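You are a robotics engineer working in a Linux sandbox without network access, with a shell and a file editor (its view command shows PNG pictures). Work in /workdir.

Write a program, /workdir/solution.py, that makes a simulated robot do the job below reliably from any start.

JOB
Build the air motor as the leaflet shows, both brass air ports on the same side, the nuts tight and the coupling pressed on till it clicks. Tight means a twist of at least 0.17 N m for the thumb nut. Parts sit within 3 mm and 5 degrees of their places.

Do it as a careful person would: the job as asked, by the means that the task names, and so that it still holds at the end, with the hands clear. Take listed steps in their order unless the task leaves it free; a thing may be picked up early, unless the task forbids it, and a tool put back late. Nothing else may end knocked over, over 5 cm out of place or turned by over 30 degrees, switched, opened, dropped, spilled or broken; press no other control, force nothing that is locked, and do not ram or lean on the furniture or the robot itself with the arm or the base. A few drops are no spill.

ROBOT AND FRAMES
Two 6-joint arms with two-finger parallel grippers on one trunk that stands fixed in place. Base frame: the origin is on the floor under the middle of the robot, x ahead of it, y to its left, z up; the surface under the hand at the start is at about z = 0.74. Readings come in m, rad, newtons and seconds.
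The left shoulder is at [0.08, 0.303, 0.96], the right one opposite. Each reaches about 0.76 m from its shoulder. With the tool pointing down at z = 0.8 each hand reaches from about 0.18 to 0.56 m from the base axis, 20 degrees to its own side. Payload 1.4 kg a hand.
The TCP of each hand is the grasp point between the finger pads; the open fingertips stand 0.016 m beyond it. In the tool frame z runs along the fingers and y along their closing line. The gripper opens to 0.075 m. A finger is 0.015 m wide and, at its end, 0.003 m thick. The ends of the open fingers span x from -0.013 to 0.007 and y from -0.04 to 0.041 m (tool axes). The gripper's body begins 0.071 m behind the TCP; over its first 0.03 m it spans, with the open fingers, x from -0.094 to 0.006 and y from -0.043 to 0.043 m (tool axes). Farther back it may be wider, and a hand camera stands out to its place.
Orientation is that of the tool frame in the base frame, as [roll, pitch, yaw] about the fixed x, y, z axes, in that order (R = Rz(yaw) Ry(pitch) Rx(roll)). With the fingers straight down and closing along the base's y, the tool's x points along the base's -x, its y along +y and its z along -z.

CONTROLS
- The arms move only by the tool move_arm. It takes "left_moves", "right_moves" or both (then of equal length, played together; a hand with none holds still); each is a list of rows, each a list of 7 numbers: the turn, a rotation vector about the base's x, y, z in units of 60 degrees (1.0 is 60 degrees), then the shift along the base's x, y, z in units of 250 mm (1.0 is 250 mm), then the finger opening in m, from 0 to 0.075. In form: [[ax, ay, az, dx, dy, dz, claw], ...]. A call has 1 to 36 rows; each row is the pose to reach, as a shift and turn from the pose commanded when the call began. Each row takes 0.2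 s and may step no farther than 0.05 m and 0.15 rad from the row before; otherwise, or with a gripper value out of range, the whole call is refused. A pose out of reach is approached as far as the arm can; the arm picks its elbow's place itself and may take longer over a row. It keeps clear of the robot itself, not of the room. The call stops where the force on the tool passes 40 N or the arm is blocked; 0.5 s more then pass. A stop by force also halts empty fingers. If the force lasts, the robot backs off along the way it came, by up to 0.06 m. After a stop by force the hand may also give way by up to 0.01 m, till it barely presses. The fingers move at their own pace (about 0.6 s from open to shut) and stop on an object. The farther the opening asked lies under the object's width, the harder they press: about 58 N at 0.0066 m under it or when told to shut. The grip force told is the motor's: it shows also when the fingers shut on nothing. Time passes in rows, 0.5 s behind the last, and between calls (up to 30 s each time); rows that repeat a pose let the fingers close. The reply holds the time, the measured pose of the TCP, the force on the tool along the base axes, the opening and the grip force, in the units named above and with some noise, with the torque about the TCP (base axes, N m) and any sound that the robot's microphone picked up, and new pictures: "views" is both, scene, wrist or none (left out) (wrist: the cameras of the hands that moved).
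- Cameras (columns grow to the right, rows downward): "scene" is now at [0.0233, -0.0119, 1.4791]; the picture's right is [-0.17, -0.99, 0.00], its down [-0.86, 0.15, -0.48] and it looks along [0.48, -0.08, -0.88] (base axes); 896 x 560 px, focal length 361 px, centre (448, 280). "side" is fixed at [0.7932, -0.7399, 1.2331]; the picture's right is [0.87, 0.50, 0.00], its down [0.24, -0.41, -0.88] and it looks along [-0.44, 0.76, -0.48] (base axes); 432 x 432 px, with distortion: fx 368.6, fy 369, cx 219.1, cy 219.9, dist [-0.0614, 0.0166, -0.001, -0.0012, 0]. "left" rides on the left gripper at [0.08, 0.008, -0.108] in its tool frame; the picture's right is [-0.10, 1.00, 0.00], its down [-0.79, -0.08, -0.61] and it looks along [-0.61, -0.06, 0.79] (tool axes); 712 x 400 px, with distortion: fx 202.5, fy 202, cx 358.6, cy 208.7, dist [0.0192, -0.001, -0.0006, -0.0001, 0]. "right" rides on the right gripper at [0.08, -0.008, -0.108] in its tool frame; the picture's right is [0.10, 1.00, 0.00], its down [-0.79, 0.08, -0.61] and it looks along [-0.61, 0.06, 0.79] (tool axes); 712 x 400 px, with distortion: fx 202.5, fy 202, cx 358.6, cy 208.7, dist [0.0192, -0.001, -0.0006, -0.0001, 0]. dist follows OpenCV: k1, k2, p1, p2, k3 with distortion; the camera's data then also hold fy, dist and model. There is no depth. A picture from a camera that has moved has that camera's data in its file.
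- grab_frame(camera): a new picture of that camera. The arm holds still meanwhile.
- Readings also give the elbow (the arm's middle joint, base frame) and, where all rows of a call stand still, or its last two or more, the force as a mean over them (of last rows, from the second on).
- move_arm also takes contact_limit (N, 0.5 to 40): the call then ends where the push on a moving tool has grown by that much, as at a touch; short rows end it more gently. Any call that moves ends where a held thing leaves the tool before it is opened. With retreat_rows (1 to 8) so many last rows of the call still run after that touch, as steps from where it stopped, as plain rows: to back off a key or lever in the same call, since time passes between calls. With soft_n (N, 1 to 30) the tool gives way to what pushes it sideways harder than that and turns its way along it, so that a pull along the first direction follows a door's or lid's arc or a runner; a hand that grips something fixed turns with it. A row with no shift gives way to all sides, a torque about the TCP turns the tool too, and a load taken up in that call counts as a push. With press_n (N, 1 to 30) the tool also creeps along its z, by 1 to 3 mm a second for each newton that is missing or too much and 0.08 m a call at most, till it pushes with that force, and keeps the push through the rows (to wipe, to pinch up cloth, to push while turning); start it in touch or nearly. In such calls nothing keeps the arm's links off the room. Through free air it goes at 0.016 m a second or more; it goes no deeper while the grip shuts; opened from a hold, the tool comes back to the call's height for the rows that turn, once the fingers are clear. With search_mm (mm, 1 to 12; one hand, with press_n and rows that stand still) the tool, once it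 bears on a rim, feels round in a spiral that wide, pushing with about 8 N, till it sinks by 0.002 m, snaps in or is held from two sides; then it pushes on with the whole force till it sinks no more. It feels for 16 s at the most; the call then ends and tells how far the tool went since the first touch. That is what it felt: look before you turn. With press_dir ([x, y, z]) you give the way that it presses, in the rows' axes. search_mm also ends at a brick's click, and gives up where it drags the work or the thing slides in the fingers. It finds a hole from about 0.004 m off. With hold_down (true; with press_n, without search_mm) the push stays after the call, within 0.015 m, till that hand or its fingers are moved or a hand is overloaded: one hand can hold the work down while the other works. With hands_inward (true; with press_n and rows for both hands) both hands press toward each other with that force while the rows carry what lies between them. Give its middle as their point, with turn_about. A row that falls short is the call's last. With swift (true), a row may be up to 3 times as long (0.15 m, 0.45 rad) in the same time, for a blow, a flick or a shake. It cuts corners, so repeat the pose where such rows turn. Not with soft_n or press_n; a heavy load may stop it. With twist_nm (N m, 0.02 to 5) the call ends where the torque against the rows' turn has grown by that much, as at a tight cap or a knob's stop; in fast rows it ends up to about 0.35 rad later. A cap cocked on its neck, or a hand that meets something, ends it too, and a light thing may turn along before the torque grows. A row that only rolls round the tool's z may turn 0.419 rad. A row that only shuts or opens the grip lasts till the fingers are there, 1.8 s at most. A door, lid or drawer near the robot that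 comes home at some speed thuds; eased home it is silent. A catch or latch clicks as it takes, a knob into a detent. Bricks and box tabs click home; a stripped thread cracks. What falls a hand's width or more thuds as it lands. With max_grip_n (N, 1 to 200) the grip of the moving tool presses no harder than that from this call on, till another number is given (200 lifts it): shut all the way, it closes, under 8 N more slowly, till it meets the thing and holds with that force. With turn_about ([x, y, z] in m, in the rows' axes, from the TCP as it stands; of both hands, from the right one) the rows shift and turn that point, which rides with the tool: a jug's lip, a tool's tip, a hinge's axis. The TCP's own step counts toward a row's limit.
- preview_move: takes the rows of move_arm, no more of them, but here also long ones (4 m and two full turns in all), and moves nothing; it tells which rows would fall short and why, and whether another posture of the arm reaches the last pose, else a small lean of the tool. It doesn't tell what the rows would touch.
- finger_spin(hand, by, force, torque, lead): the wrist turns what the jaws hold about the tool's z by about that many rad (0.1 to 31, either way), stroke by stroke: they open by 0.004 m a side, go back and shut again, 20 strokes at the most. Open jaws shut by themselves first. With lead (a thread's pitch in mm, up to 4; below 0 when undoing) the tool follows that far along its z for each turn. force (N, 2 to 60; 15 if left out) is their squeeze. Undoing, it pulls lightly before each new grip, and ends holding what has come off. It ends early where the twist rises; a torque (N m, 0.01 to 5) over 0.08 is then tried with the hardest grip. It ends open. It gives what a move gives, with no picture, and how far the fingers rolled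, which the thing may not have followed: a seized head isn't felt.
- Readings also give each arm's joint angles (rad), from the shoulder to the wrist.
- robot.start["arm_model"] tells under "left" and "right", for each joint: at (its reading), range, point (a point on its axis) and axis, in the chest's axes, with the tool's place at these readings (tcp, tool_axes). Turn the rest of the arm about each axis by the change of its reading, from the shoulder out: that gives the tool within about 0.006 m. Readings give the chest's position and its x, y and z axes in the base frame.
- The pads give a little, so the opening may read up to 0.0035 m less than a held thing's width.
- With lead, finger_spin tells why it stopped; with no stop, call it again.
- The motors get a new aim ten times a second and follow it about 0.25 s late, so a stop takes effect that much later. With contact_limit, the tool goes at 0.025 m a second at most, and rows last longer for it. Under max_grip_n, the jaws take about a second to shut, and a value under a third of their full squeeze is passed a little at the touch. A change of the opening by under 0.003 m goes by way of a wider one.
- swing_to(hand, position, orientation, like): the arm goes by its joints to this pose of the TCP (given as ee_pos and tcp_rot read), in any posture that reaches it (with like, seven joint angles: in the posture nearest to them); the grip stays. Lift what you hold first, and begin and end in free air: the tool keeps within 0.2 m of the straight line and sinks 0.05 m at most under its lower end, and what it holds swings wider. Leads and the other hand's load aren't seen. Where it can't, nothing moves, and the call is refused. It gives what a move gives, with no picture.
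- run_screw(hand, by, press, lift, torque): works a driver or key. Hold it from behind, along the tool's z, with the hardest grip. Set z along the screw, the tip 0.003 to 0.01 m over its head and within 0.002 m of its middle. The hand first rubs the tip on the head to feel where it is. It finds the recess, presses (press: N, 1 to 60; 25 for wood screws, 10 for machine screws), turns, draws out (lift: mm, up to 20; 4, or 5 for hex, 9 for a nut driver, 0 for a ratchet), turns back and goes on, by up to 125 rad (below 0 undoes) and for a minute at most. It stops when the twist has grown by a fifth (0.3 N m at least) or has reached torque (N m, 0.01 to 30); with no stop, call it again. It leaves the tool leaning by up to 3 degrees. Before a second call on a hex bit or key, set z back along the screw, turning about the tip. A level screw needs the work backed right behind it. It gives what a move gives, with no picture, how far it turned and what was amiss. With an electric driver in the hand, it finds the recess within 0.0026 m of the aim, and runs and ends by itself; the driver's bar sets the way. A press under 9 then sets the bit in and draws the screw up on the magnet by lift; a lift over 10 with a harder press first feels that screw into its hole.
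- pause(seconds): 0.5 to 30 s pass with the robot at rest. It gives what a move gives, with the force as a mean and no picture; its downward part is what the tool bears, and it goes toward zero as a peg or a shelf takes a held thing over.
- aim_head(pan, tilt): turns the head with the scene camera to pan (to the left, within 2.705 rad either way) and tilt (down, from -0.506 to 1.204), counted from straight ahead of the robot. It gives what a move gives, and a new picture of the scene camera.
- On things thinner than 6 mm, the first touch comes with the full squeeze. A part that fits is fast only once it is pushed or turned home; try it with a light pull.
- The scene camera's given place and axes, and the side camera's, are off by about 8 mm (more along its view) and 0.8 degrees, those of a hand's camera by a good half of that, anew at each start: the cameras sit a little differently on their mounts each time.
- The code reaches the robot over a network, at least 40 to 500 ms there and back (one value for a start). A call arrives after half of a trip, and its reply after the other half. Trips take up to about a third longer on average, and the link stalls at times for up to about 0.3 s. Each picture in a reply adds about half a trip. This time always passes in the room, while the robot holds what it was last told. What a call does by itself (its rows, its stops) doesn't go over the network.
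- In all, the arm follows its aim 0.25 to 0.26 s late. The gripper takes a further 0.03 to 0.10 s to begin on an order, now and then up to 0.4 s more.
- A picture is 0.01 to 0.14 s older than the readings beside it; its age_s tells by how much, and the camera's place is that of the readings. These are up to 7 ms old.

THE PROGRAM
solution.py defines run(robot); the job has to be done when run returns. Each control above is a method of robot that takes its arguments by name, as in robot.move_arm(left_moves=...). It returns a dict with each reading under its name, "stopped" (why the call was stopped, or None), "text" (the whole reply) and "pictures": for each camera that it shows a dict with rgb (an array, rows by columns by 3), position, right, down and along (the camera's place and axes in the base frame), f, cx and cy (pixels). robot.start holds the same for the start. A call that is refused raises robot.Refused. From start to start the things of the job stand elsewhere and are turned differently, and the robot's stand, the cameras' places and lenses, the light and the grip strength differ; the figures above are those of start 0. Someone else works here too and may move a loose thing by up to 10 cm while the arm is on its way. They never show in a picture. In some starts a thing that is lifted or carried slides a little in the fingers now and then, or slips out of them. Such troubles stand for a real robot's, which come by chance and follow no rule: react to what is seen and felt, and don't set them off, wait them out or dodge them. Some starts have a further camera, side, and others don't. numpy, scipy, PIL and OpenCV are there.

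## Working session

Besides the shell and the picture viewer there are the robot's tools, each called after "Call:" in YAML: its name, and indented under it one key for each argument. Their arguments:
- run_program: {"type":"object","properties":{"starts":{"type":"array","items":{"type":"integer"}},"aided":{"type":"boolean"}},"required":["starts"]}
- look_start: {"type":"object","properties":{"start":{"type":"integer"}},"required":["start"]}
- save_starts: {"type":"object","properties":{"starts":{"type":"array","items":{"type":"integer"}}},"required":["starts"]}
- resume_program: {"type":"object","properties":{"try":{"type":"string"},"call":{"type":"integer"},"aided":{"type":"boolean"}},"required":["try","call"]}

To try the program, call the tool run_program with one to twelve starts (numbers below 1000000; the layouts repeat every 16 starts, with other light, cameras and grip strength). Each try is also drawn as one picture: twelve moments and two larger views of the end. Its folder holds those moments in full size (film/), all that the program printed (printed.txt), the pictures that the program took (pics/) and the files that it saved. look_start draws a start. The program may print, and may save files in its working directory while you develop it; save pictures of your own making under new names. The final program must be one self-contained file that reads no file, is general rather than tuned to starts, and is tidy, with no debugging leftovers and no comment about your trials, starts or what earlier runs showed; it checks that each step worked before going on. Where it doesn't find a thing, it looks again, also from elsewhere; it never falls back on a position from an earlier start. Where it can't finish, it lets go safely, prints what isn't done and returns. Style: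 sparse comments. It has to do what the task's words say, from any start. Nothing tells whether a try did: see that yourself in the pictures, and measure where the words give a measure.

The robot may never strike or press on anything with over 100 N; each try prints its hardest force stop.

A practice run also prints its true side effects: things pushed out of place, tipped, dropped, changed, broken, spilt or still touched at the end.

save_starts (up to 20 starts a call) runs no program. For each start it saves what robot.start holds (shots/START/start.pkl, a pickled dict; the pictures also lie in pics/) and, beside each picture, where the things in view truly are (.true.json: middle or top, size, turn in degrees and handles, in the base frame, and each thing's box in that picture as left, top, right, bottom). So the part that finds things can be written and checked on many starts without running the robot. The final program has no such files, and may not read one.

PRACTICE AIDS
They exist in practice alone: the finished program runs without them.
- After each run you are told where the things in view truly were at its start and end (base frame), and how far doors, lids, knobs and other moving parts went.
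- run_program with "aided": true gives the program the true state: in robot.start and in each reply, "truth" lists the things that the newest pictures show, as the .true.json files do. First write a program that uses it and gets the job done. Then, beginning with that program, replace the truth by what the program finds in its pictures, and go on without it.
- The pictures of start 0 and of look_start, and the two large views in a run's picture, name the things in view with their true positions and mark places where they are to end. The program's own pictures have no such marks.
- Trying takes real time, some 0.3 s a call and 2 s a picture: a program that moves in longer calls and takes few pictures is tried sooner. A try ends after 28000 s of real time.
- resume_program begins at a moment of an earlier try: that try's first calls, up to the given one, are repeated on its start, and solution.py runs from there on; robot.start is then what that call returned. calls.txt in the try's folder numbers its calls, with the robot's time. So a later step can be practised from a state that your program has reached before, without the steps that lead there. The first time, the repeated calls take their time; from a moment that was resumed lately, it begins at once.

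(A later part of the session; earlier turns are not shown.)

```bash
cd /workdir; cat src/c_vision.py src/d_filter.py
```

```text
# ---------------------------------------------------------------- pictures

HUES = {"green": (-128, 30, 0.12), "yellow": (-78, 20, 0.22), "orange": (-40, 20, 0.2),
        "red": (-3, 20, 0.2), "blue": (127, 28, 0.36)}


class View:
    """One picture, taken by the camera frame `camera`."""

    def __init__(self, picture, camera):
        self.camera, self.rgb = camera, picture["rgb"]
        self.f = np.array([picture["f"], picture.get("fy", picture["f"])])
        self.c = np.array([picture["cx"], picture["cy"]]) - 0.4
        self.k = np.array(picture.get("dist", np.zeros(5)), float)
        self.size = np.array(self.rgb.shape[1::-1])
        ycc = cv2.cvtColor(self.rgb, cv2.COLOR_RGB2YCrCb).astype(np.float32) * np.float32([1, 1.3, 1.3])
        self.image = cv2.GaussianBlur(ycc, (0, 0), 0.5)
        self.maps = {}

    def pixels(self, C):
        p = np.clip(C[..., :2] / np.maximum(C[..., 2:], 1e-3), -3, 3)
        x, y = p[..., 0], p[..., 1]
        r = x * x + y * y
        k1, k2, p1, p2, _ = self.k
        g = 1 + k1 * r + k2 * r * r
        return self.c + self.f * np.stack([x * g + 2 * p1 * x * y + p2 * (r + 2 * x * x),
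                                           y * g + p1 * (r + 2 * y * y) + 2 * p2 * x * y], -1)

    def project(self, P):
        return self.pixels(apply(inv(self.camera.pose()), P))

    def within(self, uv, border=3):
        return (uv > border).all(-1) & (uv < self.size - 1 - border).all(-1)

    def on_plane(self, uv, z):
        """Where the rays of these pixels meet the level z."""
        uv = np.asarray(uv, float)
        ray = np.concatenate([(uv - self.c) / self.f, np.ones(uv.shape[:-1] + (1,))], -1)
        for _ in range(4):
            ray[..., :2] += (uv - self.pixels(ray)) / self.f
        T = self.camera.pose()
        ray = ray @ T[:3, :3].T
        return T[:3, 3] + ray * ((z - T[2, 3]) / np.minimum(ray[..., 2:], -1e-3))

    def sample(self, image, uv, how=cv2.INTER_LINEAR):
        uv = np.atleast_2d(uv).astype(np.float32)
        return cv2.remap(image, uv[..., 0], uv[..., 1], how, borderMode=cv2.BORDER_REPLICATE)

    def colour(self, name):
        """How much each pixel looks like that material, judged against the bench's own colour."""
        if not self.maps:
            log = np.log(cv2.GaussianBlur(self.rgb.astype(np.float32), (0, 0), 0.6) + 10)
            tone = np.dstack([log[..., 0] - log[..., 1], log[..., 2] - log[..., 1], log[..., 1]])
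            uv = np.mgrid[4:self.size[0]:6, 4:self.size[1]:6].reshape(2, -1).T
            P, t = self.on_plane(uv, TABLE), tone[uv[:, 1], uv[:, 0]]
            t = t[(P[:, 0] > 0.2) & (P[:, 0] < 0.75) & (np.abs(P[:, 1]) < 0.55) & (t[:, 2] > np.log(60))]
            t = t[(t[:, 1] - t[:, 0] < 0.6) & (t[:, 1] - t[:, 0] > np.quantile(t[:, 1] - t[:, 0], 0.7) - 0.08)] \
                if len(t) > 50 else t
            bench = np.median(t, 0) if len(t) > 50 else np.array([-0.1, 0.14, np.log(140)])
            a, b, light = np.moveaxis(tone - bench.astype(np.float32), 2, 0)
            self.tone = a, b, light
            hue, strength = np.degrees(np.arctan2(b + 0.13, a - 0.1)), np.hypot(b + 0.13, a - 0.1)
            for key, (middle, width, least) in HUES.items():
                self.maps[key] = (ramp(np.abs(wrap(hue - middle, 360)), width * 1.2, width * 0.7)
                                  * ramp(strength, least * 0.7, least * 1.3))
            plain = ramp(sum(self.maps.values()), 0.6, 0.1)
            grey = ramp(a - b, 0.06, 0.15) * plain
            self.maps["brass"] = ramp(np.abs(wrap(hue + 72, 360)), 36, 26) * ramp(strength, 0.13, 0.25)
            self.maps["bench"] = ramp(a - b, 0.16, 0.1)
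            self.maps["dark"] = ramp(light, -0.55, -0.85) * plain
            self.maps["white"] = grey * ramp(light, 0.08, 0.25)
            self.maps["grey"] = grey * (1 - self.maps["dark"])
            self.maps["metal"] = self.maps["grey"] * (1 - 0.7 * self.maps["white"])
        return self.maps[name].astype(np.float32)

    def responses(self):
        """Edge strength for eight directions of the edge's normal, blurred for the coarse search."""
        if not hasattr(self, "oriented"):
            image = cv2.GaussianBlur(self.image, (0, 0), 0.7)
            gx, gy = cv2.Sobel(image, -1, 1, 0, scale=1 / 8), cv2.Sobel(image, -1, 0, 1, scale=1 / 8)
            xx, xy, yy = ((u * v) @ np.ones(3, np.float32) for u, v in ((gx, gx), (gx, gy), (gy, gy)))
            maps = []
            for a in np.arange(8) * np.pi / 4:
                m = np.maximum(np.float32(np.cos(a)) * (xx - yy) + np.float32(2 * np.sin(a)) * xy, 0) / (xx + yy + 9)
                m = m * m
                maps.append(cv2.GaussianBlur(m - 0.5 * cv2.blur(m, (13, 13)), (0, 0), 0.9))
            self.oriented = np.pad(np.array(maps), ((0, 0), (PAD, PAD), (PAD, PAD)))
        return self.oriented

    def edges_near(self, uv, normal, sigma):
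        """Offset along the normal, and strength, of the likeliest edge at each point."""
        reach = np.ceil(2.5 * sigma + 1)
        t = np.arange(-reach - 0.5, reach + 0.51, 0.5)
        line, along = uv[:, None] + normal[:, None] * t[:, None], (normal[:, ::-1] * [1, -1])[:, None]
        profile = sum(self.sample(self.image, line + k * along, cv2.INTER_CUBIC) for k in (-0.8, 0, 0.8)) / 3
        g = norm(profile[:, 2:] - profile[:, :-2])
        t, mid = t[2:-2], g[:, 1:-1]
        score = ((mid >= g[:, :-2]) & (mid > g[:, 2:])) * np.sqrt(mid) * np.exp(-0.5 * (t / sigma) ** 2)
        k, i = score.argmax(1), np.arange(len(uv))
        a, b, c = g[i, k], g[i, k + 1], g[i, k + 2]
        offset = t[k] + np.clip(0.25 * (a - c) / np.minimum(a - 2 * b + c, -1e-6), -0.3, 0.3)
        return offset, np.where(score.max(1) > 0, b, 0)


PAD = 64


class Outline:
    """The edge points of a body that one view shows, with the body's expected pose rel in that view."""

    def __init__(self, view, body, others, where=None):
        self.view, self.body, shape = view, body, body.shape
        camera, T = view.camera.pose(), body.pose() if where is None else where
        self.rel, eye = inv(camera) @ T, apply(inv(T), camera[:3, 3])
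        e = shape.edges(eye)
        if isinstance(shape, Shape):
            e = e[~shape.blocks(e[:, 10:], eye)]
        total = e[:, 9].sum() + 1e-9
        C = apply(self.rel, e[:, :3])
        e = e[(C[:, 2] > 0.02) & view.within(view.pixels(C))]
        for other in others:
            if other is not body and len(e):
                U = inv(other.pose()) @ T
                a, b = apply(U, shape.middle) - other.shape.middle, apply(U, eye) - other.shape.middle
                nearest = a + (b - a) * np.clip(a @ (a - b) / ((b - a) @ (b - a)), 0, 1)
                if norm(nearest) < shape.span + other.shape.span:
                    e = e[~other.shape.blocks(apply(U, e[:, 10:]), apply(U, eye))]
        self.P, self.tangent, self.out, self.weight = e[:, :3], e[:, 3:6], e[:, 6:9], e[:, 9]
        self.seen = self.weight.sum() / total
        self.size = self.linear(self.rel)[3].sum() if len(e) else 0

    def linear(self, rel):
        """Pixels, edge normals, their change with the body's pose, and weights."""
        C = apply(rel, self.P)
        uv = self.view.pixels(C)
        D = (self.view.pixels(C[:, None] + 1e-5 * rel[:3, :3].T) - uv[:, None]) / 1e-5
        t = np.einsum("nji,nj->ni", D, self.tangent)
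        normal = unit(t[:, ::-1] * [1, -1])
        g = np.einsum("nji,ni->nj", D, normal)
        sign = np.where((g * self.out).sum(1) < 0, -1, 1)[:, None]
        weight = self.weight * np.minimum(1, norm(t) * 0.8 * MM) * self.view.within(uv)
        return uv, normal * sign, np.c_[g, np.cross(self.P, g)] * sign, weight

    def measure(self, rel, sigma):
        """Information matrix and vector on the pose at rel, and the share of edges found there."""
        uv, normal, J, weight = self.linear(rel)
        offset, strength = self.view.edges_near(uv, normal, sigma)
        clear = strength ** 2 / (strength ** 2 + 20)
        share = (weight * clear / (1 + (offset / 0.9) ** 4)).sum() / (weight.sum() + 1e-9)
        w = weight * clear / (1 + (offset / (0.6 * sigma)) ** 2) ** 1.5 / 0.8 ** 2
        # Blur makes a thing look a little fatter or thinner; that unknown is taken out.
        J = np.c_[J, self.weight >= 1]
        H, b = J.T @ (J * w[:, None]), J.T @ (w * offset)
        k = H[:6, 6] / (H[6, 6] + 1 / 0.2 ** 2)
        return H[:6, :6] - np.outer(k, H[6, :6]), b[:6] - k * b[6], share

    def settle(self, rel, prior, sigmas):
        """The best pose near rel, given the inverse covariance around the expected pose."""
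        for sigma in sigmas:
            H, b, share = self.measure(rel, sigma)
            rel = nudge(rel, np.linalg.solve(H + prior, b - prior @ twist(self.rel, rel)))
        return rel, share

    def tint(self, rel, reach=0):
        """How well the body's colour fills its outline, for each shift up to reach pixels."""
        shape = self.body.shape
        if shape.colour is None:
            return np.zeros((2 * reach + 1, 2 * reach + 1), np.float32)
        polygons = [self.view.pixels(apply(rel, blob)) for blob in shape.blobs]
        uv = np.vstack(polygons)
        lo = np.clip(uv.min(0) - 6, 0, self.view.size - 2).astype(int)
        hi = np.clip(uv.max(0) + 7, lo + 1, self.view.size).astype(int)
        mask = np.zeros((hi - lo)[::-1], np.uint8)
        for p in polygons:
            cv2.fillConvexPoly(mask, cv2.convexHull(np.round((p - lo) * 8).astype(np.int32)), 1, shift=3)
        ring = cv2.dilate(mask, np.ones((9, 9), np.uint8)) - cv2.dilate(mask, np.ones((3, 3), np.uint8))
        kernel = mask / (mask.sum() + 1.0) - 0.7 * ring / (ring.sum() + 1.0)
        area = np.pad(self.view.colour(shape.colour), reach)[lo[1]:hi[1] + 2 * reach, lo[0]:hi[0] + 2 * reach]
        return cv2.matchTemplate(area, kernel.astype(np.float32), cv2.TM_CCORR)

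    def search(self, cov, keep=3):
        """Likely poses within the covariance, as (score, pose), by sliding the outline over the picture."""
        uv, normal, J, weight = self.linear(self.rel)
        centre = np.average(self.P, 0, weight + 1e-9)
        at = self.view.pixels(apply(self.rel, centre))
        G = np.array([self.view.pixels(apply(nudge(self.rel, d), centre)) - at for d in np.eye(6) * 1e-5]).T / 1e-5
        S = G @ cov @ G.T + 0.3 * np.eye(2)
        K = cov @ G.T @ np.linalg.inv(S)
        root = np.linalg.cholesky(cov - K @ G @ cov + 1e-12 * np.eye(6))
        size, ways = np.linalg.eigh((J @ root).T @ (J @ root * weight[:, None]) / (weight.sum() + 1e-9))
        steps = [np.linspace(-2, 2, 2 * n + 1) * (n > 0)
                 for n in np.minimum(np.sqrt(np.maximum(size, 0)) * 2 / 1.6, [0, 0, 0, 1, 2, 5]).astype(int)]
        trials = np.array(np.meshgrid(*steps)).reshape(6, -1).T
        trials = trials[np.argsort(norm(trials))[:45]]
        reach = int(np.clip(3 * np.sqrt(np.linalg.eigvalsh(S)[1]), 2, PAD - 1))
        shifts = np.moveaxis(np.mgrid[-reach:reach + 1, -reach:reach + 1][::-1], 0, 2)
        ground = 0.5 * self.tint(self.rel, reach) - 0.012 * np.einsum("...i,ij,...j", shifts, np.linalg.inv(S), shifts)
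        pick = np.searchsorted(np.cumsum(weight), (np.arange(110) + 0.5) / 110 * weight.sum())
        pick = np.minimum(pick, len(weight) - 1)
        ways_of = np.round(np.arctan2(normal[pick, 1], normal[pick, 0]) / (np.pi / 8)).astype(int) % 8
        maps, found = self.view.responses(), []
        for trial in trials:
            d = root @ ways @ trial
            p = self.view.pixels(apply(nudge(self.rel, d), self.P[pick]))
            p = np.round(np.clip(p, 0, self.view.size - 1)).astype(int) + PAD - reach
            score = sum(maps[k, y:y + 2 * reach + 1, x:x + 2 * reach + 1] for k, (x, y) in zip(ways_of, p))
            score = 1.6 * score / len(pick) + ground - 0.008 * trial @ trial
            i = np.unravel_index(score.argmax(), score.shape)
            found.append((score[i], d, shifts[i]))
        best = []
        for score, d, shift in sorted(found, key=lambda f: -f[0])[:keep]:
            move = K @ shift
            for _ in range(2):
                move += K @ (at + shift - self.view.pixels(apply(nudge(self.rel, d + move), centre)))
            best.append((score, nudge(self.rel, d + move)))
        return best


# ---------------------------------------------------------------- the filter

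class Filter:
    """Covariance P over all unknowns; x is the correction that is not yet taken into them."""

    def __init__(self):
        self.x, self.P, self.frames = np.zeros(0), np.zeros((0, 0)), []

    def add(self, frame, sd):
        n = len(self.x)
        self.x = np.pad(self.x, (0, len(sd)))
        self.P = np.pad(self.P, (0, len(sd)))
        self.P[n:, n:] = np.diag(np.square(sd))
        self.frames.append(frame)
        return slice(n, n + len(sd))

    def solve(self, terms):
        """Sets x from terms (A, H, z) with H A x = z, and returns the covariance that would follow."""
        if not terms:
            self.x[:] = 0
            return self.P
        A, z = np.vstack([t[0] for t in terms]), np.concatenate([t[2] for t in terms])
        HA = np.vstack([t[1] @ t[0] for t in terms])
        gain = self.P @ A.T @ np.linalg.inv(np.eye(len(z)) + HA @ self.P @ A.T)
        self.x = gain @ z
        P = self.P - gain @ HA @ self.P
        return (P + P.T) / 2

    def commit(self, terms):
        self.P = self.solve(terms)
        for frame in self.frames:
            frame.commit()
        self.x[:] = 0

    def between(self, a, b):
        """Pose of b in a's frame, and its change with the unknowns."""
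        rel = inv(a.pose()) @ b.pose()
        return rel, b.jacobian() - adjoint(inv(rel)) @ a.jacobian()

    def constrain(self, a, b, error, sd):
        """Takes in that error(pose of b in a's frame) is zero, to within sd."""
        rel, A = self.between(a, b)
        e = np.atleast_1d(error(rel))
        D = np.array([np.atleast_1d(error(nudge(rel, d))) - e for d in np.eye(6) * 1e-6]).T / 1e-6
        H = np.diag(1 / np.square(np.broadcast_to(sd, e.shape)))
        self.commit([(D @ A, H, -H @ e)])


class Frame:
    """An uncertain pose relative to a parent frame."""

    def __init__(self, filt, parent, rel, sd, shape=None, name=""):
        self.filter, self.parent, self.rel, self.shape, self.name = filt, parent, rel, shape, name
        self.i = filt.add(self, sd)

    def local(self):
        return nudge(self.rel, self.filter.x[self.i])

    def commit(self):
        self.rel = self.local()

    def pose(self):
        return self.local() if self.parent is None else self.parent.pose() @ self.local()

    def jacobian(self):
        J = np.zeros((6, len(self.filter.x)))
        if self.parent is not None:
            J = adjoint(inv(self.local())) @ self.parent.jacobian()
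        J[:, self.i] += np.eye(6)
        return J

    def loosen(self, sd, axes=None):
        """Adds uncertainty, given in the body's own axes or in those of the world pose `axes`."""
        self.filter.P[self.i, self.i] += self.variance(sd, axes)

    def variance(self, sd, axes=None):
        A = np.eye(6) if axes is None else adjoint(inv(self.pose()) @ axes)
        return A @ np.diag(np.square(sd)) @ A.T

    def turn(self, R):
        A, P = adjoint(pose(R.T)), self.filter.P
        P[self.i] = A @ P[self.i]
        P[:, self.i] = P[:, self.i] @ A.T
        self.rel = self.rel @ pose(R)

    def rides_on(self, other):
        return self is other or isinstance(self.parent, Frame) and self.parent.rides_on(other)

    def reset(self, parent, rel, sd):
        self.parent, self.rel = parent, rel
        self.filter.P[self.i] = self.filter.P[:, self.i] = 0
        self.loosen(sd)

    def attach(self, parent):
        """Hands the frame to another parent without moving it."""
        rel, A = self.filter.between(parent, self)
        P = self.filter.P
        P[self.i] = A @ P
        P[:, self.i] = P @ A.T
        self.parent, self.rel = parent, rel


def rigid(T):
    u, _, v = np.linalg.svd(T[:3, :3])
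    return pose(u @ v, T[:3, 3])


def told_pose(picture):
    return rigid(pose(np.array([picture[k] for k in ("right", "down", "along")]).T, picture["position"]))


def read_pose(reply, side):
    return pose(Rotation.from_euler("xyz", reply[side + "_tcp_rot"]).as_matrix(), reply[side + "_ee_pos"])
```

```bash
cd /workdir; cat src/e_scene.py src/e_sweep.py
```

```text
class ToolFrame:
    """Where a hand truly is: its reading, plus errors of the joints (fixed, sagging, wandering) and of the mounts."""
    FIXED, SAG, WANDER, SHOULDER, FLANGE = slice(0, 6), slice(6, 10), slice(10, 16), slice(16, 22), slice(22, 28)
    DRIFT = 0.15 * DEG

    def __init__(self, filt, side, reply):
        self.filter, self.side, self.shape, self.name = filt, side, Gripper(), side
        sd = np.r_[np.array([0.8, 1, 1, 3, 3, 3.5, 0.3, 0.3, 0.3, 0.4]) * DEG, [self.DRIFT] * 6,
                   spread(4, 0.6), spread(0.6, 0.5)]
        self.i, self.errors, self.q, self.key = filt.add(self, sd), np.zeros(len(sd)), None, None
        self.errors[self.SAG] = np.array([0.3, 0.25, 0.45, 1.2]) * DEG
        # The arm is set up so that the joint errors shift the tool little in the middle of its range.
        q = joints(side, pose(DOWN, SHOULDER[side] * [0, 0.7, 0] + [0.38, 0, 0.85]))
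        mix = np.eye(len(sd))
        mix[16:19, self.FIXED] = -DOWN @ jacobian(side, q)[:3]
        filt.P[self.i, self.i] = mix @ filt.P[self.i, self.i] @ mix.T
        self.read(reply)

    def read(self, reply):
        self.reading, self.shape.gap = read_pose(reply, self.side), reply[self.side + "_finger_gap"]
        q = joints(self.side, self.reading)
        if q is not None:
            if self.q is not None:
                self.forget(np.exp(-np.abs(q - self.q) / 0.5 - np.abs(q - self.q).max() / 3))
            self.q = q

    def forget(self, stay):
        i, P, stay = np.arange(28)[self.WANDER] + self.i.start, self.filter.P, np.broadcast_to(stay, 6)
        self.errors[self.WANDER] *= stay
        P[i] *= stay[:, None]
        P[:, i] *= stay
        P[i, i] += (1 - stay ** 2) * self.DRIFT ** 2

    def design(self, q):
        T, points, axes = chain(self.side, q)
        hand = apply(T, [-0.04, 0, -0.11])
        levers = [(0.3 * points[2] + 0.4 * points[3] + 0.3 * hand - points[1]) / 0.3,
                  (0.5 * points[3] + 0.4 * hand - 0.9 * points[2]) / 0.25, (hand - points[3]) / 0.1, (hand - points[4]) / 0.1]
        sag = np.zeros((6, 4))
        sag[1:5] = np.diag([r[0] * a[1] - r[1] * a[0] for r, a in zip(levers, axes[1:])])
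        return np.hstack([np.eye(6), sag, np.eye(6)])

    def mounts(self, e):
        shoulder = pose(None, SHOULDER[self.side])
        return nudge(shoulder, e[self.SHOULDER]) @ inv(shoulder), nudge(np.eye(4), e[self.FLANGE])

    def true_pose(self, q):
        e = self.errors + self.filter.x[self.i]
        stand, flange = self.mounts(e)
        return stand @ forward(self.side, q + self.design(q) @ e[:16]) @ flange

    def joints_for(self, T):
        """The joint readings at which the hand is truly at T, and the room left to the joints' ends."""
        stand, flange = self.mounts(self.errors)
        true = joints(self.side, inv(stand) @ T @ inv(flange))
        if slack(true) < -0.2:
            return None, -1.0
        q = true - self.design(true - self.errors[self.FIXED]) @ self.errors[:16]
        return q, min(slack(q), slack(true) + 0.02, 6 * trunk_room(self.side, forward(self.side, q)))

    def pose(self):
        key = self.q.tobytes() + (self.errors + self.filter.x[self.i]).tobytes()
        if key != self.key:
            self.key, self.cached = key, self.true_pose(self.q)
        return self.cached

    def jacobian(self):
        J = np.zeros((6, len(self.filter.x)))
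        J[:, self.i] = np.hstack([jacobian(self.side, self.q) @ self.design(self.q),
                                  adjoint(inv(self.pose()) @ pose(None, SHOULDER[self.side])), np.eye(6)])
        return J

    def commit(self):
        self.errors += self.filter.x[self.i]


def term(filt, outline, rel, sigma):
    """What one outline, fitted at rel, says about the filter's unknowns."""
    now, A = filt.between(outline.view.camera, outline.body)
    H, b, _ = outline.measure(rel, sigma)
    soft = np.linalg.inv(np.eye(6) + H @ np.diag(spread(0.06, 0.1) ** 2))
    return A, soft @ H, soft @ (b + H @ (twist(now, rel) + A @ filt.x))


class Match:
    def __init__(self, outline, rel, prior):
        self.outline = outline
        self.rel, self.share = outline.settle(rel, prior, (2, 1.6, 1.3, 1))
        d = twist(outline.rel, self.rel)
        self.tint, self.surprise = outline.tint(self.rel)[0, 0], d @ prior @ d
        self.merit = self.share + 0.5 * self.tint
        self.score = self.merit - 0.008 * self.surprise
        self.place = outline.view.camera.pose() @ self.rel


def locate(view, body, others, cov, places=(None,)):
    """The best match of a body near its expected pose, or near one of several; None if it is out of sight."""
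    cov = cov + np.diag(spread(0.15, 0.15) ** 2)
    found = []
    for place in places:
        outline = Outline(view, body, others, place)
        if outline.size > 8:
            found += [(score, outline, rel) for score, rel in outline.search(cov, 3 if len(places) == 1 else 1)]
    taken = [apply(inv(view.camera.pose()), t.pose()[:3, 3]) for t in others if t is not body and t.name == body.name]
    found = sorted((f for f in found if all(norm(f[2][:3, 3] - p) > body.shape.radius for p in taken)), key=lambda f: -f[0])
    return max((Match(outline, rel, np.linalg.inv(cov)) for _, outline, rel in found[:4]),
               key=lambda m: m.score, default=None)


class Scene:
    """All that is known about the bench."""

    def __init__(self):
        self.filter = Filter()
        self.world = Frame(self.filter, None, np.eye(4), np.zeros(6))
        self.things, self.tools, self.walls = [], [], np.zeros((0, 3))

    def add(self, kind, T, sd):
        thing = Frame(self.filter, None, T, sd, SHAPES[kind], kind)
        thing.port = thing.nearest = 0.0
        self.things.append(thing)
        return thing

    def all(self, kind):
        return [t for t in self.things if t.name == kind]

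    def cloud(self, near, reach=0.3, without=None):
        clouds = [self.walls]
        for thing in self.things:
            T = thing.pose()
            if not thing.rides_on(without) and norm(T[:3, 3] - near) < reach + thing.shape.span:
                clouds.append(apply(T, thing.shape.skin))
        P = np.vstack(clouds)
        return P[norm(P - near) < reach]

    def doubt(self, camera, body, P=None):
        A = self.filter.between(camera, body)[1]
        return A @ (self.filter.P if P is None else P) @ A.T

    def has_moved(self, view, thing, freedom):
        """Tries whether a thing is seen better with that much more variance, and if so grants it."""
        others = self.things + self.tools
        part = max((t for t in self.things if t.rides_on(thing) and (t is thing or t.name in ("cylinder", "plate"))),
                   key=lambda t: Outline(view, t, others).size * DISTINCT.get(t.shape.colour, 1))
        cov, A = self.doubt(view.camera, part), adjoint(inv(part.pose()) @ thing.pose())
        near = locate(view, part, others, cov)
        if near is None or near.share > 0.85 and near.surprise < 8:
            return False
        wide = locate(view, part, others, cov + A @ freedom @ A.T) or near
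        d = twist(wide.outline.rel, wide.rel)
        odd = d @ np.linalg.solve(cov + np.diag(spread(0.3, 1) ** 2), d) > 12
        if odd and wide.share > 0.55 and wide.merit > max(0.68, near.merit + 0.05 - 0.004 * near.surprise):
            note("  MOVED", thing.name, part.name, f6(d), "%.2f > %.2f" % (wide.merit, near.merit))
            self.filter.P[thing.i, thing.i] += freedom
            return True
        return False

    def fit(self, view, wanted=(), extra=3):
        """Corrects the filter by one view, from the wanted things and a few landmarks. Returns the matches."""
        filt, others, camera = self.filter, self.things + self.tools, view.camera
        ranked = []
        for thing in self.things:
            if thing in wanted or not isinstance(thing.parent, ToolFrame):
                C = apply(inv(camera.pose()) @ thing.pose(), thing.shape.middle)
                if C[2] > 0.02 and view.within(view.pixels(C), -40):
                    outline = Outline(view, thing, others)
                    if outline.seen > (0.08 if thing in wanted else 0.4):
                        ranked.append((outline.size * outline.seen * DISTINCT.get(thing.shape.colour, 1), thing))
        ranked = [thing for _, thing in sorted(ranked, key=lambda r: -r[0])]
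        marks = [thing for thing in ranked if thing not in wanted][:extra]
        terms, P, found = [], filt.P, {}
        for thing in ranked + [t for t in ranked[:2] if t in wanted]:
            if thing not in found and (thing in wanted or thing in marks):
                cov = self.doubt(camera, thing, P)
                match = locate(view, thing, others, cov)
                least = (0.52 if thing in wanted else 0.65) + 0.2 * ramp(np.sqrt(np.trace(cov[:3, :3])), 0.004, 0.015)
                if match and match.share > 0.42 and match.score > least:
                    found[thing] = match
                    terms.append(term(filt, match.outline, match.rel, 1))
                    P = filt.solve(terms)
        outlines = [Outline(view, thing, others) for thing in found]
        for sigma in (1.3, 1, 1):
            terms = [term(filt, o, filt.between(camera, o.body)[0], sigma) for o in outlines if o.size > 4]
            filt.solve(terms)
        filt.commit(terms)
        for thing in found:
            if thing.name in PORTS:
                thing.port += self.port_sign(view, thing, 1) - self.port_sign(view, thing, -1)
        return found

    def port_sign(self, view, thing, side):
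        """Brass seen on one flank of a part, less a share of what a port there would show, in square mm."""
        T, eye, (half, level) = thing.pose() @ pose(np.diag([side, side, 1])), view.camera.pose()[:3, 3], PORTS[thing.name]
        across = np.linspace(-half, half, 5)
        P = apply(T, np.array(block(across, [-30.2], level + across) + block(across, [-29], [level + half + 1.2])) * MM)
        facing = unit(eye - P) @ T[:3, :3]
        area = np.r_[-facing[:25, 1] * 0.16 * half ** 2, facing[25:, 2] * half] * view.within(view.project(P))
        for other in self.things + self.tools:
            U = inv(T if other is thing else other.pose())
            area *= ~other.shape.blocks(apply(U, P), apply(U, eye))
        rim = view.project(apply(T, np.array(block((-8, 8), (-32, -25), (level - 8, level + 8))) * MM))
        mask = cv2.fillConvexPoly(np.zeros(view.size[::-1], np.uint8), cv2.convexHull(np.round(rim).astype(np.int32)), 1)
        for other in self.all("nut") + self.all("vane"):
            rim = np.clip(view.project(apply(other.pose(), other.shape.corners)), -2000, 2000).round().astype(np.int32)
            cv2.polylines(cv2.fillConvexPoly(mask, cv2.convexHull(rim), 0), [cv2.convexHull(rim)], True, 0, 5)
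        expected, pixel = np.maximum(area, 0).sum(), apply(inv(view.camera.pose()), P[12])[2] / view.f[0] / MM
        brass = (view.colour("brass") * mask).sum() * pixel ** 2
        return (min(brass, 0.7 * expected + 5) - 0.2 * expected) / max(pixel, 1)


DISTINCT = {"metal": 0.4, "orange": 0.5, "white": 0.15}
PORTS = {"base": (4, 8), "cylinder": (5, 20)}
# ---------------------------------------------------------------- finding things anywhere on the bench

CELL = 0.004
GRID = np.stack(np.meshgrid(np.arange(0.1, 0.95, CELL), np.arange(-0.72, 0.72, CELL), indexing="ij"), -1)
COUNTS = {"cylinder": 1, "plate": 1, "nut": 2, "coupling": 1, "bearing": 2, "bearing rack": 1, "vane rack": 1,
          "base": 1, "rotor": 1}
LEANS = [np.eye(3), *(rot(27 * DEG * rz(a)[0]) for a in np.arange(6) * np.pi / 3)]


def from_above(view, image, height=0.0):
    """A picture laid out over the grid of the bench."""
    C = apply(inv(view.camera.pose()), np.dstack([GRID, np.full(GRID.shape[:2], TABLE + height)]))
    uv = view.pixels(C)
    return view.sample(image, uv) * (view.within(uv) & (C[..., 2] > 0.03))


def largest(mask):
    count, labels, stats, _ = cv2.connectedComponentsWithStats(mask.astype(np.uint8), connectivity=4)
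    return (labels == 1 + stats[1:, 4].argmax() if count > 1 else labels > 0).astype(np.uint8)


def round_kernel(size):
    return cv2.getStructuringElement(cv2.MORPH_ELLIPSE, (int(size / CELL) | 1,) * 2)


def free_bench(view):
    """The part of the grid that is bench top, and points on the leaflet that stands on it."""
    bench = (from_above(view, view.colour("bench")) > 0.5).astype(np.uint8)
    bench = largest(cv2.morphologyEx(bench, cv2.MORPH_OPEN, round_kernel(0.012)))
    rim = max(cv2.findContours(bench, cv2.RETR_EXTERNAL, cv2.CHAIN_APPROX_SIMPLE)[0], key=len)
    bench = cv2.fillPoly(bench, [rim], 1)
    whole = cv2.fillPoly(0 * bench, [cv2.convexHull(rim)], 1)
    notch = (whole > bench) & (GRID[..., 0] > 0.4)
    notch = cv2.morphologyEx(notch.astype(np.uint8), cv2.MORPH_OPEN, round_kernel(0.06))
    leaflet = largest(notch * cv2.dilate((from_above(view, view.colour("white")) > 0.5).astype(np.uint8), round_kernel(0.1)))
    foot = GRID[leaflet > cv2.erode(leaflet, round_kernel(0.012), borderValue=1)][::3]
    back = np.r_[0.4 * unit(foot.sum(0)), 1]
    walls = np.vstack([np.c_[foot, np.full(len(foot), TABLE)] + h * back for h in np.arange(0, 0.29, 0.02)])
    bench = whole * cv2.morphologyEx(bench, cv2.MORPH_CLOSE, round_kernel(0.1), borderValue=0) > leaflet
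    return cv2.erode(bench.astype(np.uint8), round_kernel(0.02)), walls


def in_picture(view, region):
    """The pixels that show a region of the grid."""
    uv = np.stack(np.meshgrid(*(np.arange(1.5, n, 4) for n in view.size)), -1)
    cell = ((view.on_plane(uv, TABLE)[..., :2] - GRID[0, 0]) / CELL).astype(np.float32)
    return cv2.resize(cv2.remap(region.astype(np.float32), cell[..., 1], cell[..., 0], cv2.INTER_LINEAR), view.size)


def peaks(view, shape, others, allowed, count):
    """Places on the bench where the picture has a blob of the shape's colour and size."""
    plain = shape.colour in ("metal", "white")
    image = view.colour("grey" if plain else shape.colour) * in_picture(view, allowed)
    for other in others:
        if isinstance(other.shape, Shape) and (plain or other.shape.colour == shape.colour):
            for blob in other.shape.blobs:
                rim = cv2.convexHull(np.round(view.project(apply(other.pose(), blob))).astype(np.int32))
                cv2.polylines(cv2.fillConvexPoly(image, rim, 0), [rim], True, 0, 3)
    level = from_above(view, image, 0.022 if shape.colour == "red" else min(shape.middle[2], 0.03))
    width = min(shape.radius, 0.06) / CELL / 1.6
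    score = (cv2.GaussianBlur(level, (0, 0), width) - 0.7 * cv2.GaussianBlur(level, (0, 0), 3 * width)) * allowed
    score *= score >= cv2.dilate(score, round_kernel(shape.radius + 0.01))
    found, least = [], max(0.04, 0.2 * score.max())
    while len(found) < count and score.max() > least:
        found.append(GRID[np.unravel_index(score.argmax(), score.shape)])
        score[norm(GRID - found[-1]) < max(0.02, 1.2 * shape.radius)] = 0
    return found


def rests(kind, fallen=False):
    """The ways a thing may lie, as poses over the place of its middle."""
    shape = SHAPES[kind]
    step = 15 * DEG if shape.colour == "white" else 30 * DEG
    poses = [pose(rz(a), UP * TABLE) for a in np.arange(0, shape.period or step, step)]
    if kind == "bearing":
        poses = [pose(R, UP * (TABLE + 0.02)) for R in LEANS]
    return poses


def detect(view, kind, others, allowed, count=4):
    """Matches of a kind of thing within a region, the best first."""
    shape, found = SHAPES[kind], []
    sd = spread([max(4, shape.radius / MM / 8)] * 2 + [0.5], [0.5, 0.5, 4 if shape.colour == "white" else 9])
    body = Frame(Filter(), None, np.eye(4), sd, shape, kind)
    for x, y in peaks(view, shape, others, allowed, count):
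        match = locate(view, body, others, np.diag(sd ** 2), [shifted(T, [x, y, 0]) for T in rests(kind)])
        if match and match.share > 0.5 and match.score > 0.75 and all(
                norm(match.place[:3, 3] - m.place[:3, 3]) > 0.012 for m in found):
            found.append(match)
    return sorted(found, key=lambda m: -m.score)
```

```bash
cd /workdir; cat src/f_arm.py src/g_grasp.py
```

```text
# ---------------------------------------------------------------- moving the arms

STIFFNESS = np.array([80, 80, 80, 40, 10, 10])
STICK = 2.4 * MM


class Trouble(Exception):
    """A step has failed in a way that the caller may be able to mend."""


def camera_mount(side):
    s = 1 if side == "left" else -1
    return rigid(pose(np.array([[-0.0975 * s, -0.7866, -0.6097], [0.9952, -0.077 * s, -0.0597 * s], [0, -0.6126, 0.7904]]),
                      [0.08, 0.008 * s, -0.1066]))


class Arm:
    """One arm. Poses given to it are true poses of the tool."""

    def __init__(self, robot, scene, side):
        self.robot, self.scene, self.side = robot, scene, side
        self.tool = ToolFrame(scene.filter, side, robot.start)
        self.camera = Frame(scene.filter, self.tool, camera_mount(side), spread(4, 0.4))
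        self.command, self.opening, self.held, self.other = self.tool.reading, 0.075, None, None
        self.reply, self.load, self.trim, self.grip_gap = robot.start, 0.0, np.zeros(3), 0.0
        self.home = pose(tool_axes(0), [0.24, np.sign(SHOULDER[side][1]) * 0.44, 0.95])
        scene.tools.append(self.tool)

    def pose(self):
        return self.tool.pose()

    def reach(self, *poses):
        """The room left to the joints' ends and to the other arm's side of the bench."""
        return min(min(self.tool.joints_for(T)[1], 3 * (np.sign(self.home[1, 3]) * T[1, 3] + 0.22)) for T in poses)

    def outward(self, T):
        return unit((T[:3, 3] - SHOULDER[self.side]) * [1, 1, 0])

    def take(self, reply):
        self.reply = reply
        for tool in self.scene.tools:
            tool.read(reply)
        return reply

    def play(self, commands, opening=None, **options):
        self.opening = self.opening if opening is None else opening
        for i in range(0, len(commands), 36):
            part = commands[i:i + 36]
            rows = [[*(rotvec(T[:3, :3] @ self.command[:3, :3].T) / (60 * DEG)).tolist(),
                     *((T[:3, 3] - self.command[:3, 3]) / 0.25).tolist(), float(self.opening)] for T in part]
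            reply = self.take(self.robot.move_arm(**{self.side + "_moves": rows}, **options))
            self.command = self.tool.reading if reply["stopped"] else part[-1]
            if self.held and self.tool.shape.gap < 0.45 * self.grip_gap:
                raise Trouble("the %s slipped out of the fingers" % self.let_go().name)
            if reply["stopped"] and "twist_nm" not in options:
                raise Trouble("the %s arm was stopped: %s" % (self.side, reply["stopped"]))
            if reply["stopped"]:
                break
        return reply

    def let_go(self):
        thing, self.held, self.load = self.held, None, 0.0
        thing.attach(self.scene.world)
        return thing

    def aim(self, T, push=0.0):
        """The joint command that holds the hand at T under its load while it pushes down."""
        q, room = self.tool.joints_for(T)
        if room < -0.01:
            raise Trouble("a pose is out of reach")
        force = (self.load - push) * T[2, :3]
        point = apply(self.held.rel, self.held.shape.middle) if self.held else np.array([0, 0, 0.016])
        return q + jacobian(self.side, q).T @ np.r_[force, np.cross(point, force)] / STIFFNESS

    def follow(self, poses, opening=None, step=0.04, hold=2, push=0.0, **options):
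        """Goes through the poses, from each to the next by its joints."""
        commands, q = [self.command], joints(self.side, self.command)
        for T in poses:
            goal = np.clip(self.aim(T, push), Q_MIN - [0, 0, 0.06, 0, 0, 0], Q_MAX)
            q = goal if q is None else q
            d = twist(commands[-1], forward(self.side, goal))
            n = max(1, int(np.ceil(max(norm(d[:3]) / step, norm(d[3:]) / 0.14))))
            while True:
                part = [forward(self.side, q + (goal - q) * (i + 1) / n) for i in range(n)]
                steps = np.array([twist(a, b) for a, b in zip([commands[-1], *part], part)])
                if norm(steps[:, :3]).max() < 0.048 and norm(steps[:, 3:]).max() < 0.147 or n > 80:
                    break
                n += 1
            commands, q = commands + part, goal
        return self.play(commands[1:] + commands[-1:] * hold, opening, **options)

    def line(self, T, opening=None, step=0.02, **options):
        start = self.pose()
        n = max(1, int(np.ceil(norm(T[:3, 3] - start[:3, 3]) / step)))
        return self.follow([blend(start, T, (i + 1) / n) for i in range(n)], opening, **options)

    def miss(self, T):
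        return T[:3, 3] - self.pose()[:3, 3]

    def sink(self, T, gain=0.0, **options):
        """A step down to T. The joints stick, so the command leads by the trim, which is learnt in free air."""
        self.line(shifted(T, self.trim), **options)
        self.trim = np.clip(self.trim + gain * self.miss(T), -0.012, 0.012)
        return self.miss(T)

    def resync(self, T):
        """Having come to T in free air, takes any large miss as an error in the remembered command."""
        error = forward(self.side, self.tool.joints_for(T)[0]) @ inv(self.tool.reading)
        if norm(self.miss(T)) > 0.007 or norm(rotvec(error[:3, :3])) > 1.5 * DEG:
            self.command = inv(error) @ self.command
            return True
        return False

    def relax(self):
        """Takes the lead out of the command, so that the hand stays where it is when it is shaken."""
        self.follow([self.pose()], hold=1)

    def fingers(self, opening, **options):
        return self.play([self.command], opening, **options)

    def view(self):
        return View(self.robot.grab_frame(camera=self.side)["pictures"][self.side], self.camera)

    def look(self, *wanted, watch=None, **options):
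        """Takes a picture and fits it. The held part may have slid, and the watched one may have been moved."""
        view = self.last = self.view()
        if self.held:
            T = self.pose()
            slide = self.held.variance(spread([0, 0, 4], 0), pose(None, T[:3, 3]))
            self.slid = self.scene.has_moved(view, self.held, slide + self.held.variance(spread([0.5, 0, 0.5], [0, 6, 0]), T))
        if watch:
            self.scene.has_moved(view, watch, watch.variance(spread([6, 6, 0], [0, 0, 8]), pose(None, watch.pose()[:3, 3])))
        return self.scene.fit(view, wanted, **options)

    def surface(self, T=None):
        """Points on the hand, the forearm and the upper arm."""
        T = self.pose() if T is None else T
        t = np.linspace(0, 1, 7)[:, None, None, None]
        hand = [(p[:, None] * t + p * (1 - t)).reshape(-1, 3) for p in Gripper.pieces(self.tool.shape.gap)]
        hand = np.unique(np.round(np.vstack(hand) / 0.008), axis=0) * 0.008
        points = chain(self.side, self.tool.joints_for(T)[0])[1]
        bones = np.vstack([np.linspace(points[i], points[i + 1], 9) for i in (1, 2, 3)])
        ball = 0.04 * unit(np.array(block(*[(-1, 0, 1)] * 3), float))
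        return np.vstack([apply(T, hand), (bones[:, None] + ball).reshape(-1, 3)])

    def clearance(self, T, gap, points):
        low = min(apply(T, p)[:, 2].min() for p in Gripper.pieces(gap)[::-1]) - TABLE
        return min(low, Gripper.distance(apply(inv(T), points), gap))

    def outline(self, T):
        """Corners of the hand and its load."""
        P = np.vstack(Gripper.pieces(self.opening))
        return apply(T, np.vstack([P, apply(self.held.rel, self.held.shape.corners)]) if self.held else P)

    def raised(self, T, level):
        """Poses that take the hand and its load from T up above a level, drawing in where the reach ends."""
        path, inward = [], -self.outward(T)
        need = level - self.outline(T)[:, 2].min()
        for _ in range(int(np.ceil(need / 0.03))):
            T = shifted(T, UP * need / np.ceil(need / 0.03))
            for _ in range(12):
                if self.reach(T) > 0.015:
                    break
                T = shifted(T, inward * 0.004)
            path.append(T)
        return path

    def route_room(self, poses, gap):
        """The least room that the hand and its load have along a route, not counting its tight ends."""
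        qs = [self.tool.joints_for(T) for T in poses]
        if min(room for _, room in qs[1:]) < 0:
            return -1.0
        points = np.vstack([self.scene.cloud(self.pose()[:3, 3], 2, self.held), self.other.surface()])
        load = self.held and ConvexHull(apply(self.held.rel, self.held.shape.corners)).equations
        least = 0.03
        for (a, _), (b, _) in zip(qs, qs[1:]):
            for t in np.linspace(0, 1, int(np.abs(b - a).max() / 0.04) + 2)[1:]:
                T = self.tool.true_pose(a + t * (b - a))
                near = points[np.abs(points - T[:3, 3]).max(1) < 0.28]
                room = self.clearance(T, gap, near)
                if self.held:
                    P = apply(inv(T), near[norm(near - T[:3, 3]) < 0.11])
                    room = min(room, self.outline(T)[:, 2].min() - TABLE, *(P @ load[:, :3].T + load[:, 3]).max(1))
                ends = min(norm(T[:3, 3] - E[:3, 3]) for E in (poses[0], poses[-1]))
                least = min(least, room + max(0, 0.014 - 0.25 * ends))
        return least

    def route(self, T, opening=None):
        """Poses that lead to T through free air, or None."""
        start, best = self.pose(), (0.003, None)
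        gap = max(self.tool.shape.gap, self.opening if opening is None else opening)
        routes = [(None, []), (0.835, []), (0.855, []), (0.88, []), (0.86, [self.home])]
        for level, via in routes[int(norm(T[:2, 3] - start[:2, 3]) > 0.04):]:
            poses = [*self.raised(start, level), *via, *self.raised(T, level)[::-1], T] if level else [T]
            best = max(best, (self.route_room([start, *poses], gap), poses), key=lambda b: b[0])
            if best[0] > 0.012:
                break
        return best[1]

    def travel(self, T, opening=None, route=None):
        route = route or self.route(T, opening)
        if not route:
            raise Trouble("no free way for the %s arm" % self.side)
        self.follow(route, opening, hold=4)
        self.trim = -STICK * UP
        if self.resync(T):
            self.follow([T])
        if norm(self.miss(T)) > 0.025:
            raise Trouble("the %s hand did not get to its place" % self.side)

    def park(self):
        if norm(self.pose()[:3, 3] - self.home[:3, 3]) > 0.02:
            self.travel(self.home)
# ---------------------------------------------------------------- choosing a grip

class Grip:
    """Where a part is gripped: how low the fingertips reach on it, its width there, and from which headings."""

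    def __init__(self, tip, width, turns=None, back=0.0, room=22):
        self.tip, self.width, self.back = tip * MM, width * MM, back * MM
        self.turns = None if turns is None else np.array([t + k for t in turns for k in (0, 180)]) * DEG
        self.wide, self.narrow = min(0.075, self.width + room * MM), self.width + 0.008

    def tool(self, turn, tilt):
        """The tool's pose in the part's frame."""
        R = tool_axes(turn, tilt)
        pad = np.array([4 * MM * np.clip(tilt / (30 * DEG), -1, 1), 0, 0.016])
        return pose(R, rz(turn) @ [-self.back, 0, self.tip] - R @ pad)


GRIPS = {"base": [Grip(5, 54, (-33, 33)), Grip(8, 54, (-33, 33))], "cylinder": [Grip(16, 54, (-33, 33))],
         "plate": [Grip(2.5, 54, (-30, 0, 30)), Grip(6, 54, (-30, 0, 30))], "rotor": [Grip(55, 10, range(0, 180, 15))],
         "bearing": [Grip(4.5, 26)], "nut": [Grip(16, 24)],
         "vane": [Grip(28, 3, (0,), 1.5), Grip(31, 3, (0,), 3), Grip(31.5, 3, (-7, 7), 3)],
         "coupling": [Grip(10, 22), Grip(17, 22, back=2), Grip(25.5, 15, back=2)]}
SHAFT, FLANKS, NUT = Grip(63, 10, range(0, 180, 15)), Grip(44, 55.5, (-8, 0, 8), -1), Grip(18, 24, room=11)
WEIGHTS = {"base": 4.0, "cylinder": 1.7, "plate": 2.5, "rotor": 2.5, "bearing": 0.2, "vane": 0.0, "nut": 0.4, "coupling": 0.3}
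TILTS = np.array([0, 10, 20, 30, 38, 45, 50, 55, 60, 62, 64, -15]) * DEG
AROUND = np.arange(-180, 180, 15) * DEG


def strain(arm, T, gap, points, rise, least=0.0025):
    """The cost of coming down to T from rise above it; infinite where that cannot be done."""
    room = arm.reach(T)
    if room < 0.03:
        return np.inf
    room = min(room, arm.reach(shifted(T, UP * rise)))
    if room < 0.03 or arm.reach(shifted(T, 0.004 * arm.outward(T))) < 0:
        return np.inf
    stretched = arm.reach(shifted(T, 0.012 * arm.outward(T))) < 0
    floor = min(apply(T, p)[:, 2].min() for p in Gripper.BODY) - TABLE - 0.002
    P = apply(inv(T), points)
    free = min(floor, *(Gripper.distance(P - h * T[2, :3], gap) for h in (0, 0.012, 0.03)))
    if free < least:
        return np.inf
    return 0.04 / room + stretched + (floor < 0.007) + 0.003 / (free - least + 0.001) + 0.1 * abs(arm.tool.joints_for(T)[0][5])


class Plan:
    """Which arm takes which thing, the tool's pose on the thing, and the thing's pose at the end."""

    def __init__(self, cost, arm, thing, grip, hold, target):
        self.cost, self.arm, self.thing, self.grip, self.hold, self.target = cost, arm, thing, grip, hold, target


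def plan_carry(scene, arms, thing, targets, rise, tilts=(-15, 60), grips=None, headings=AROUND, sweep=0.0, here=None):
    """The best way to take a thing and bring it down to one of the targets, or None."""
    here, best = thing.pose() if here is None else here, None
    points = [scene.cloud(T[:3, 3], 0.3, thing) for T in (here, targets[0])]
    skin = np.vstack([apply(inv(thing.pose()) @ t.pose(), t.shape.skin) for t in scene.things if t.rides_on(thing)])
    for grip in grips or GRIPS[thing.name]:
        own = skin[skin[:, 2] > grip.tip + 0.03]
        for tilt in TILTS[(TILTS >= tilts[0] * DEG) & (TILTS <= tilts[1] * DEG)]:
            base = 1.5 * tilt ** 2 + 0.3 * (tilt < 0)
            for arm in arms if not best or best.cost > base + 0.4 else ():
                ends = None
                for turn in AROUND if grip.turns is None else grip.turns:
                    hold = grip.tool(turn, tilt)
                    cost = base + strain(arm, here @ hold, grip.wide, points[0], 0.025)
                    if cost == np.inf or Gripper.distance(apply(inv(hold), own), grip.wide, False) < 0.001:
                        continue
                    if grip.turns is not None:
                        ends = [(strain(arm, T @ hold, grip.narrow, points[1], rise, -0.001), T @ hold) for T in targets]
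                    elif ends is None:
                        ends = [T @ grip.tool(a, tilt) for T in targets for a in headings]
                        ends = [(strain(arm, T, grip.narrow, points[1], rise, -0.001), T) for T in ends]
                    more, end = min(ends, key=lambda e: e[0])
                    if sweep and more < np.inf:
                        more += max(strain(arm, here @ pose(rz(a)) @ hold, grip.width, points[0], rise)
                                    for a in np.linspace(0, sweep, 6)[1:-1])
                    if cost + more < (best.cost if best else np.inf):
                        best = Plan(cost + more, arm, thing, grip, hold, end @ inv(hold))
        if best:
            break
    return best
```

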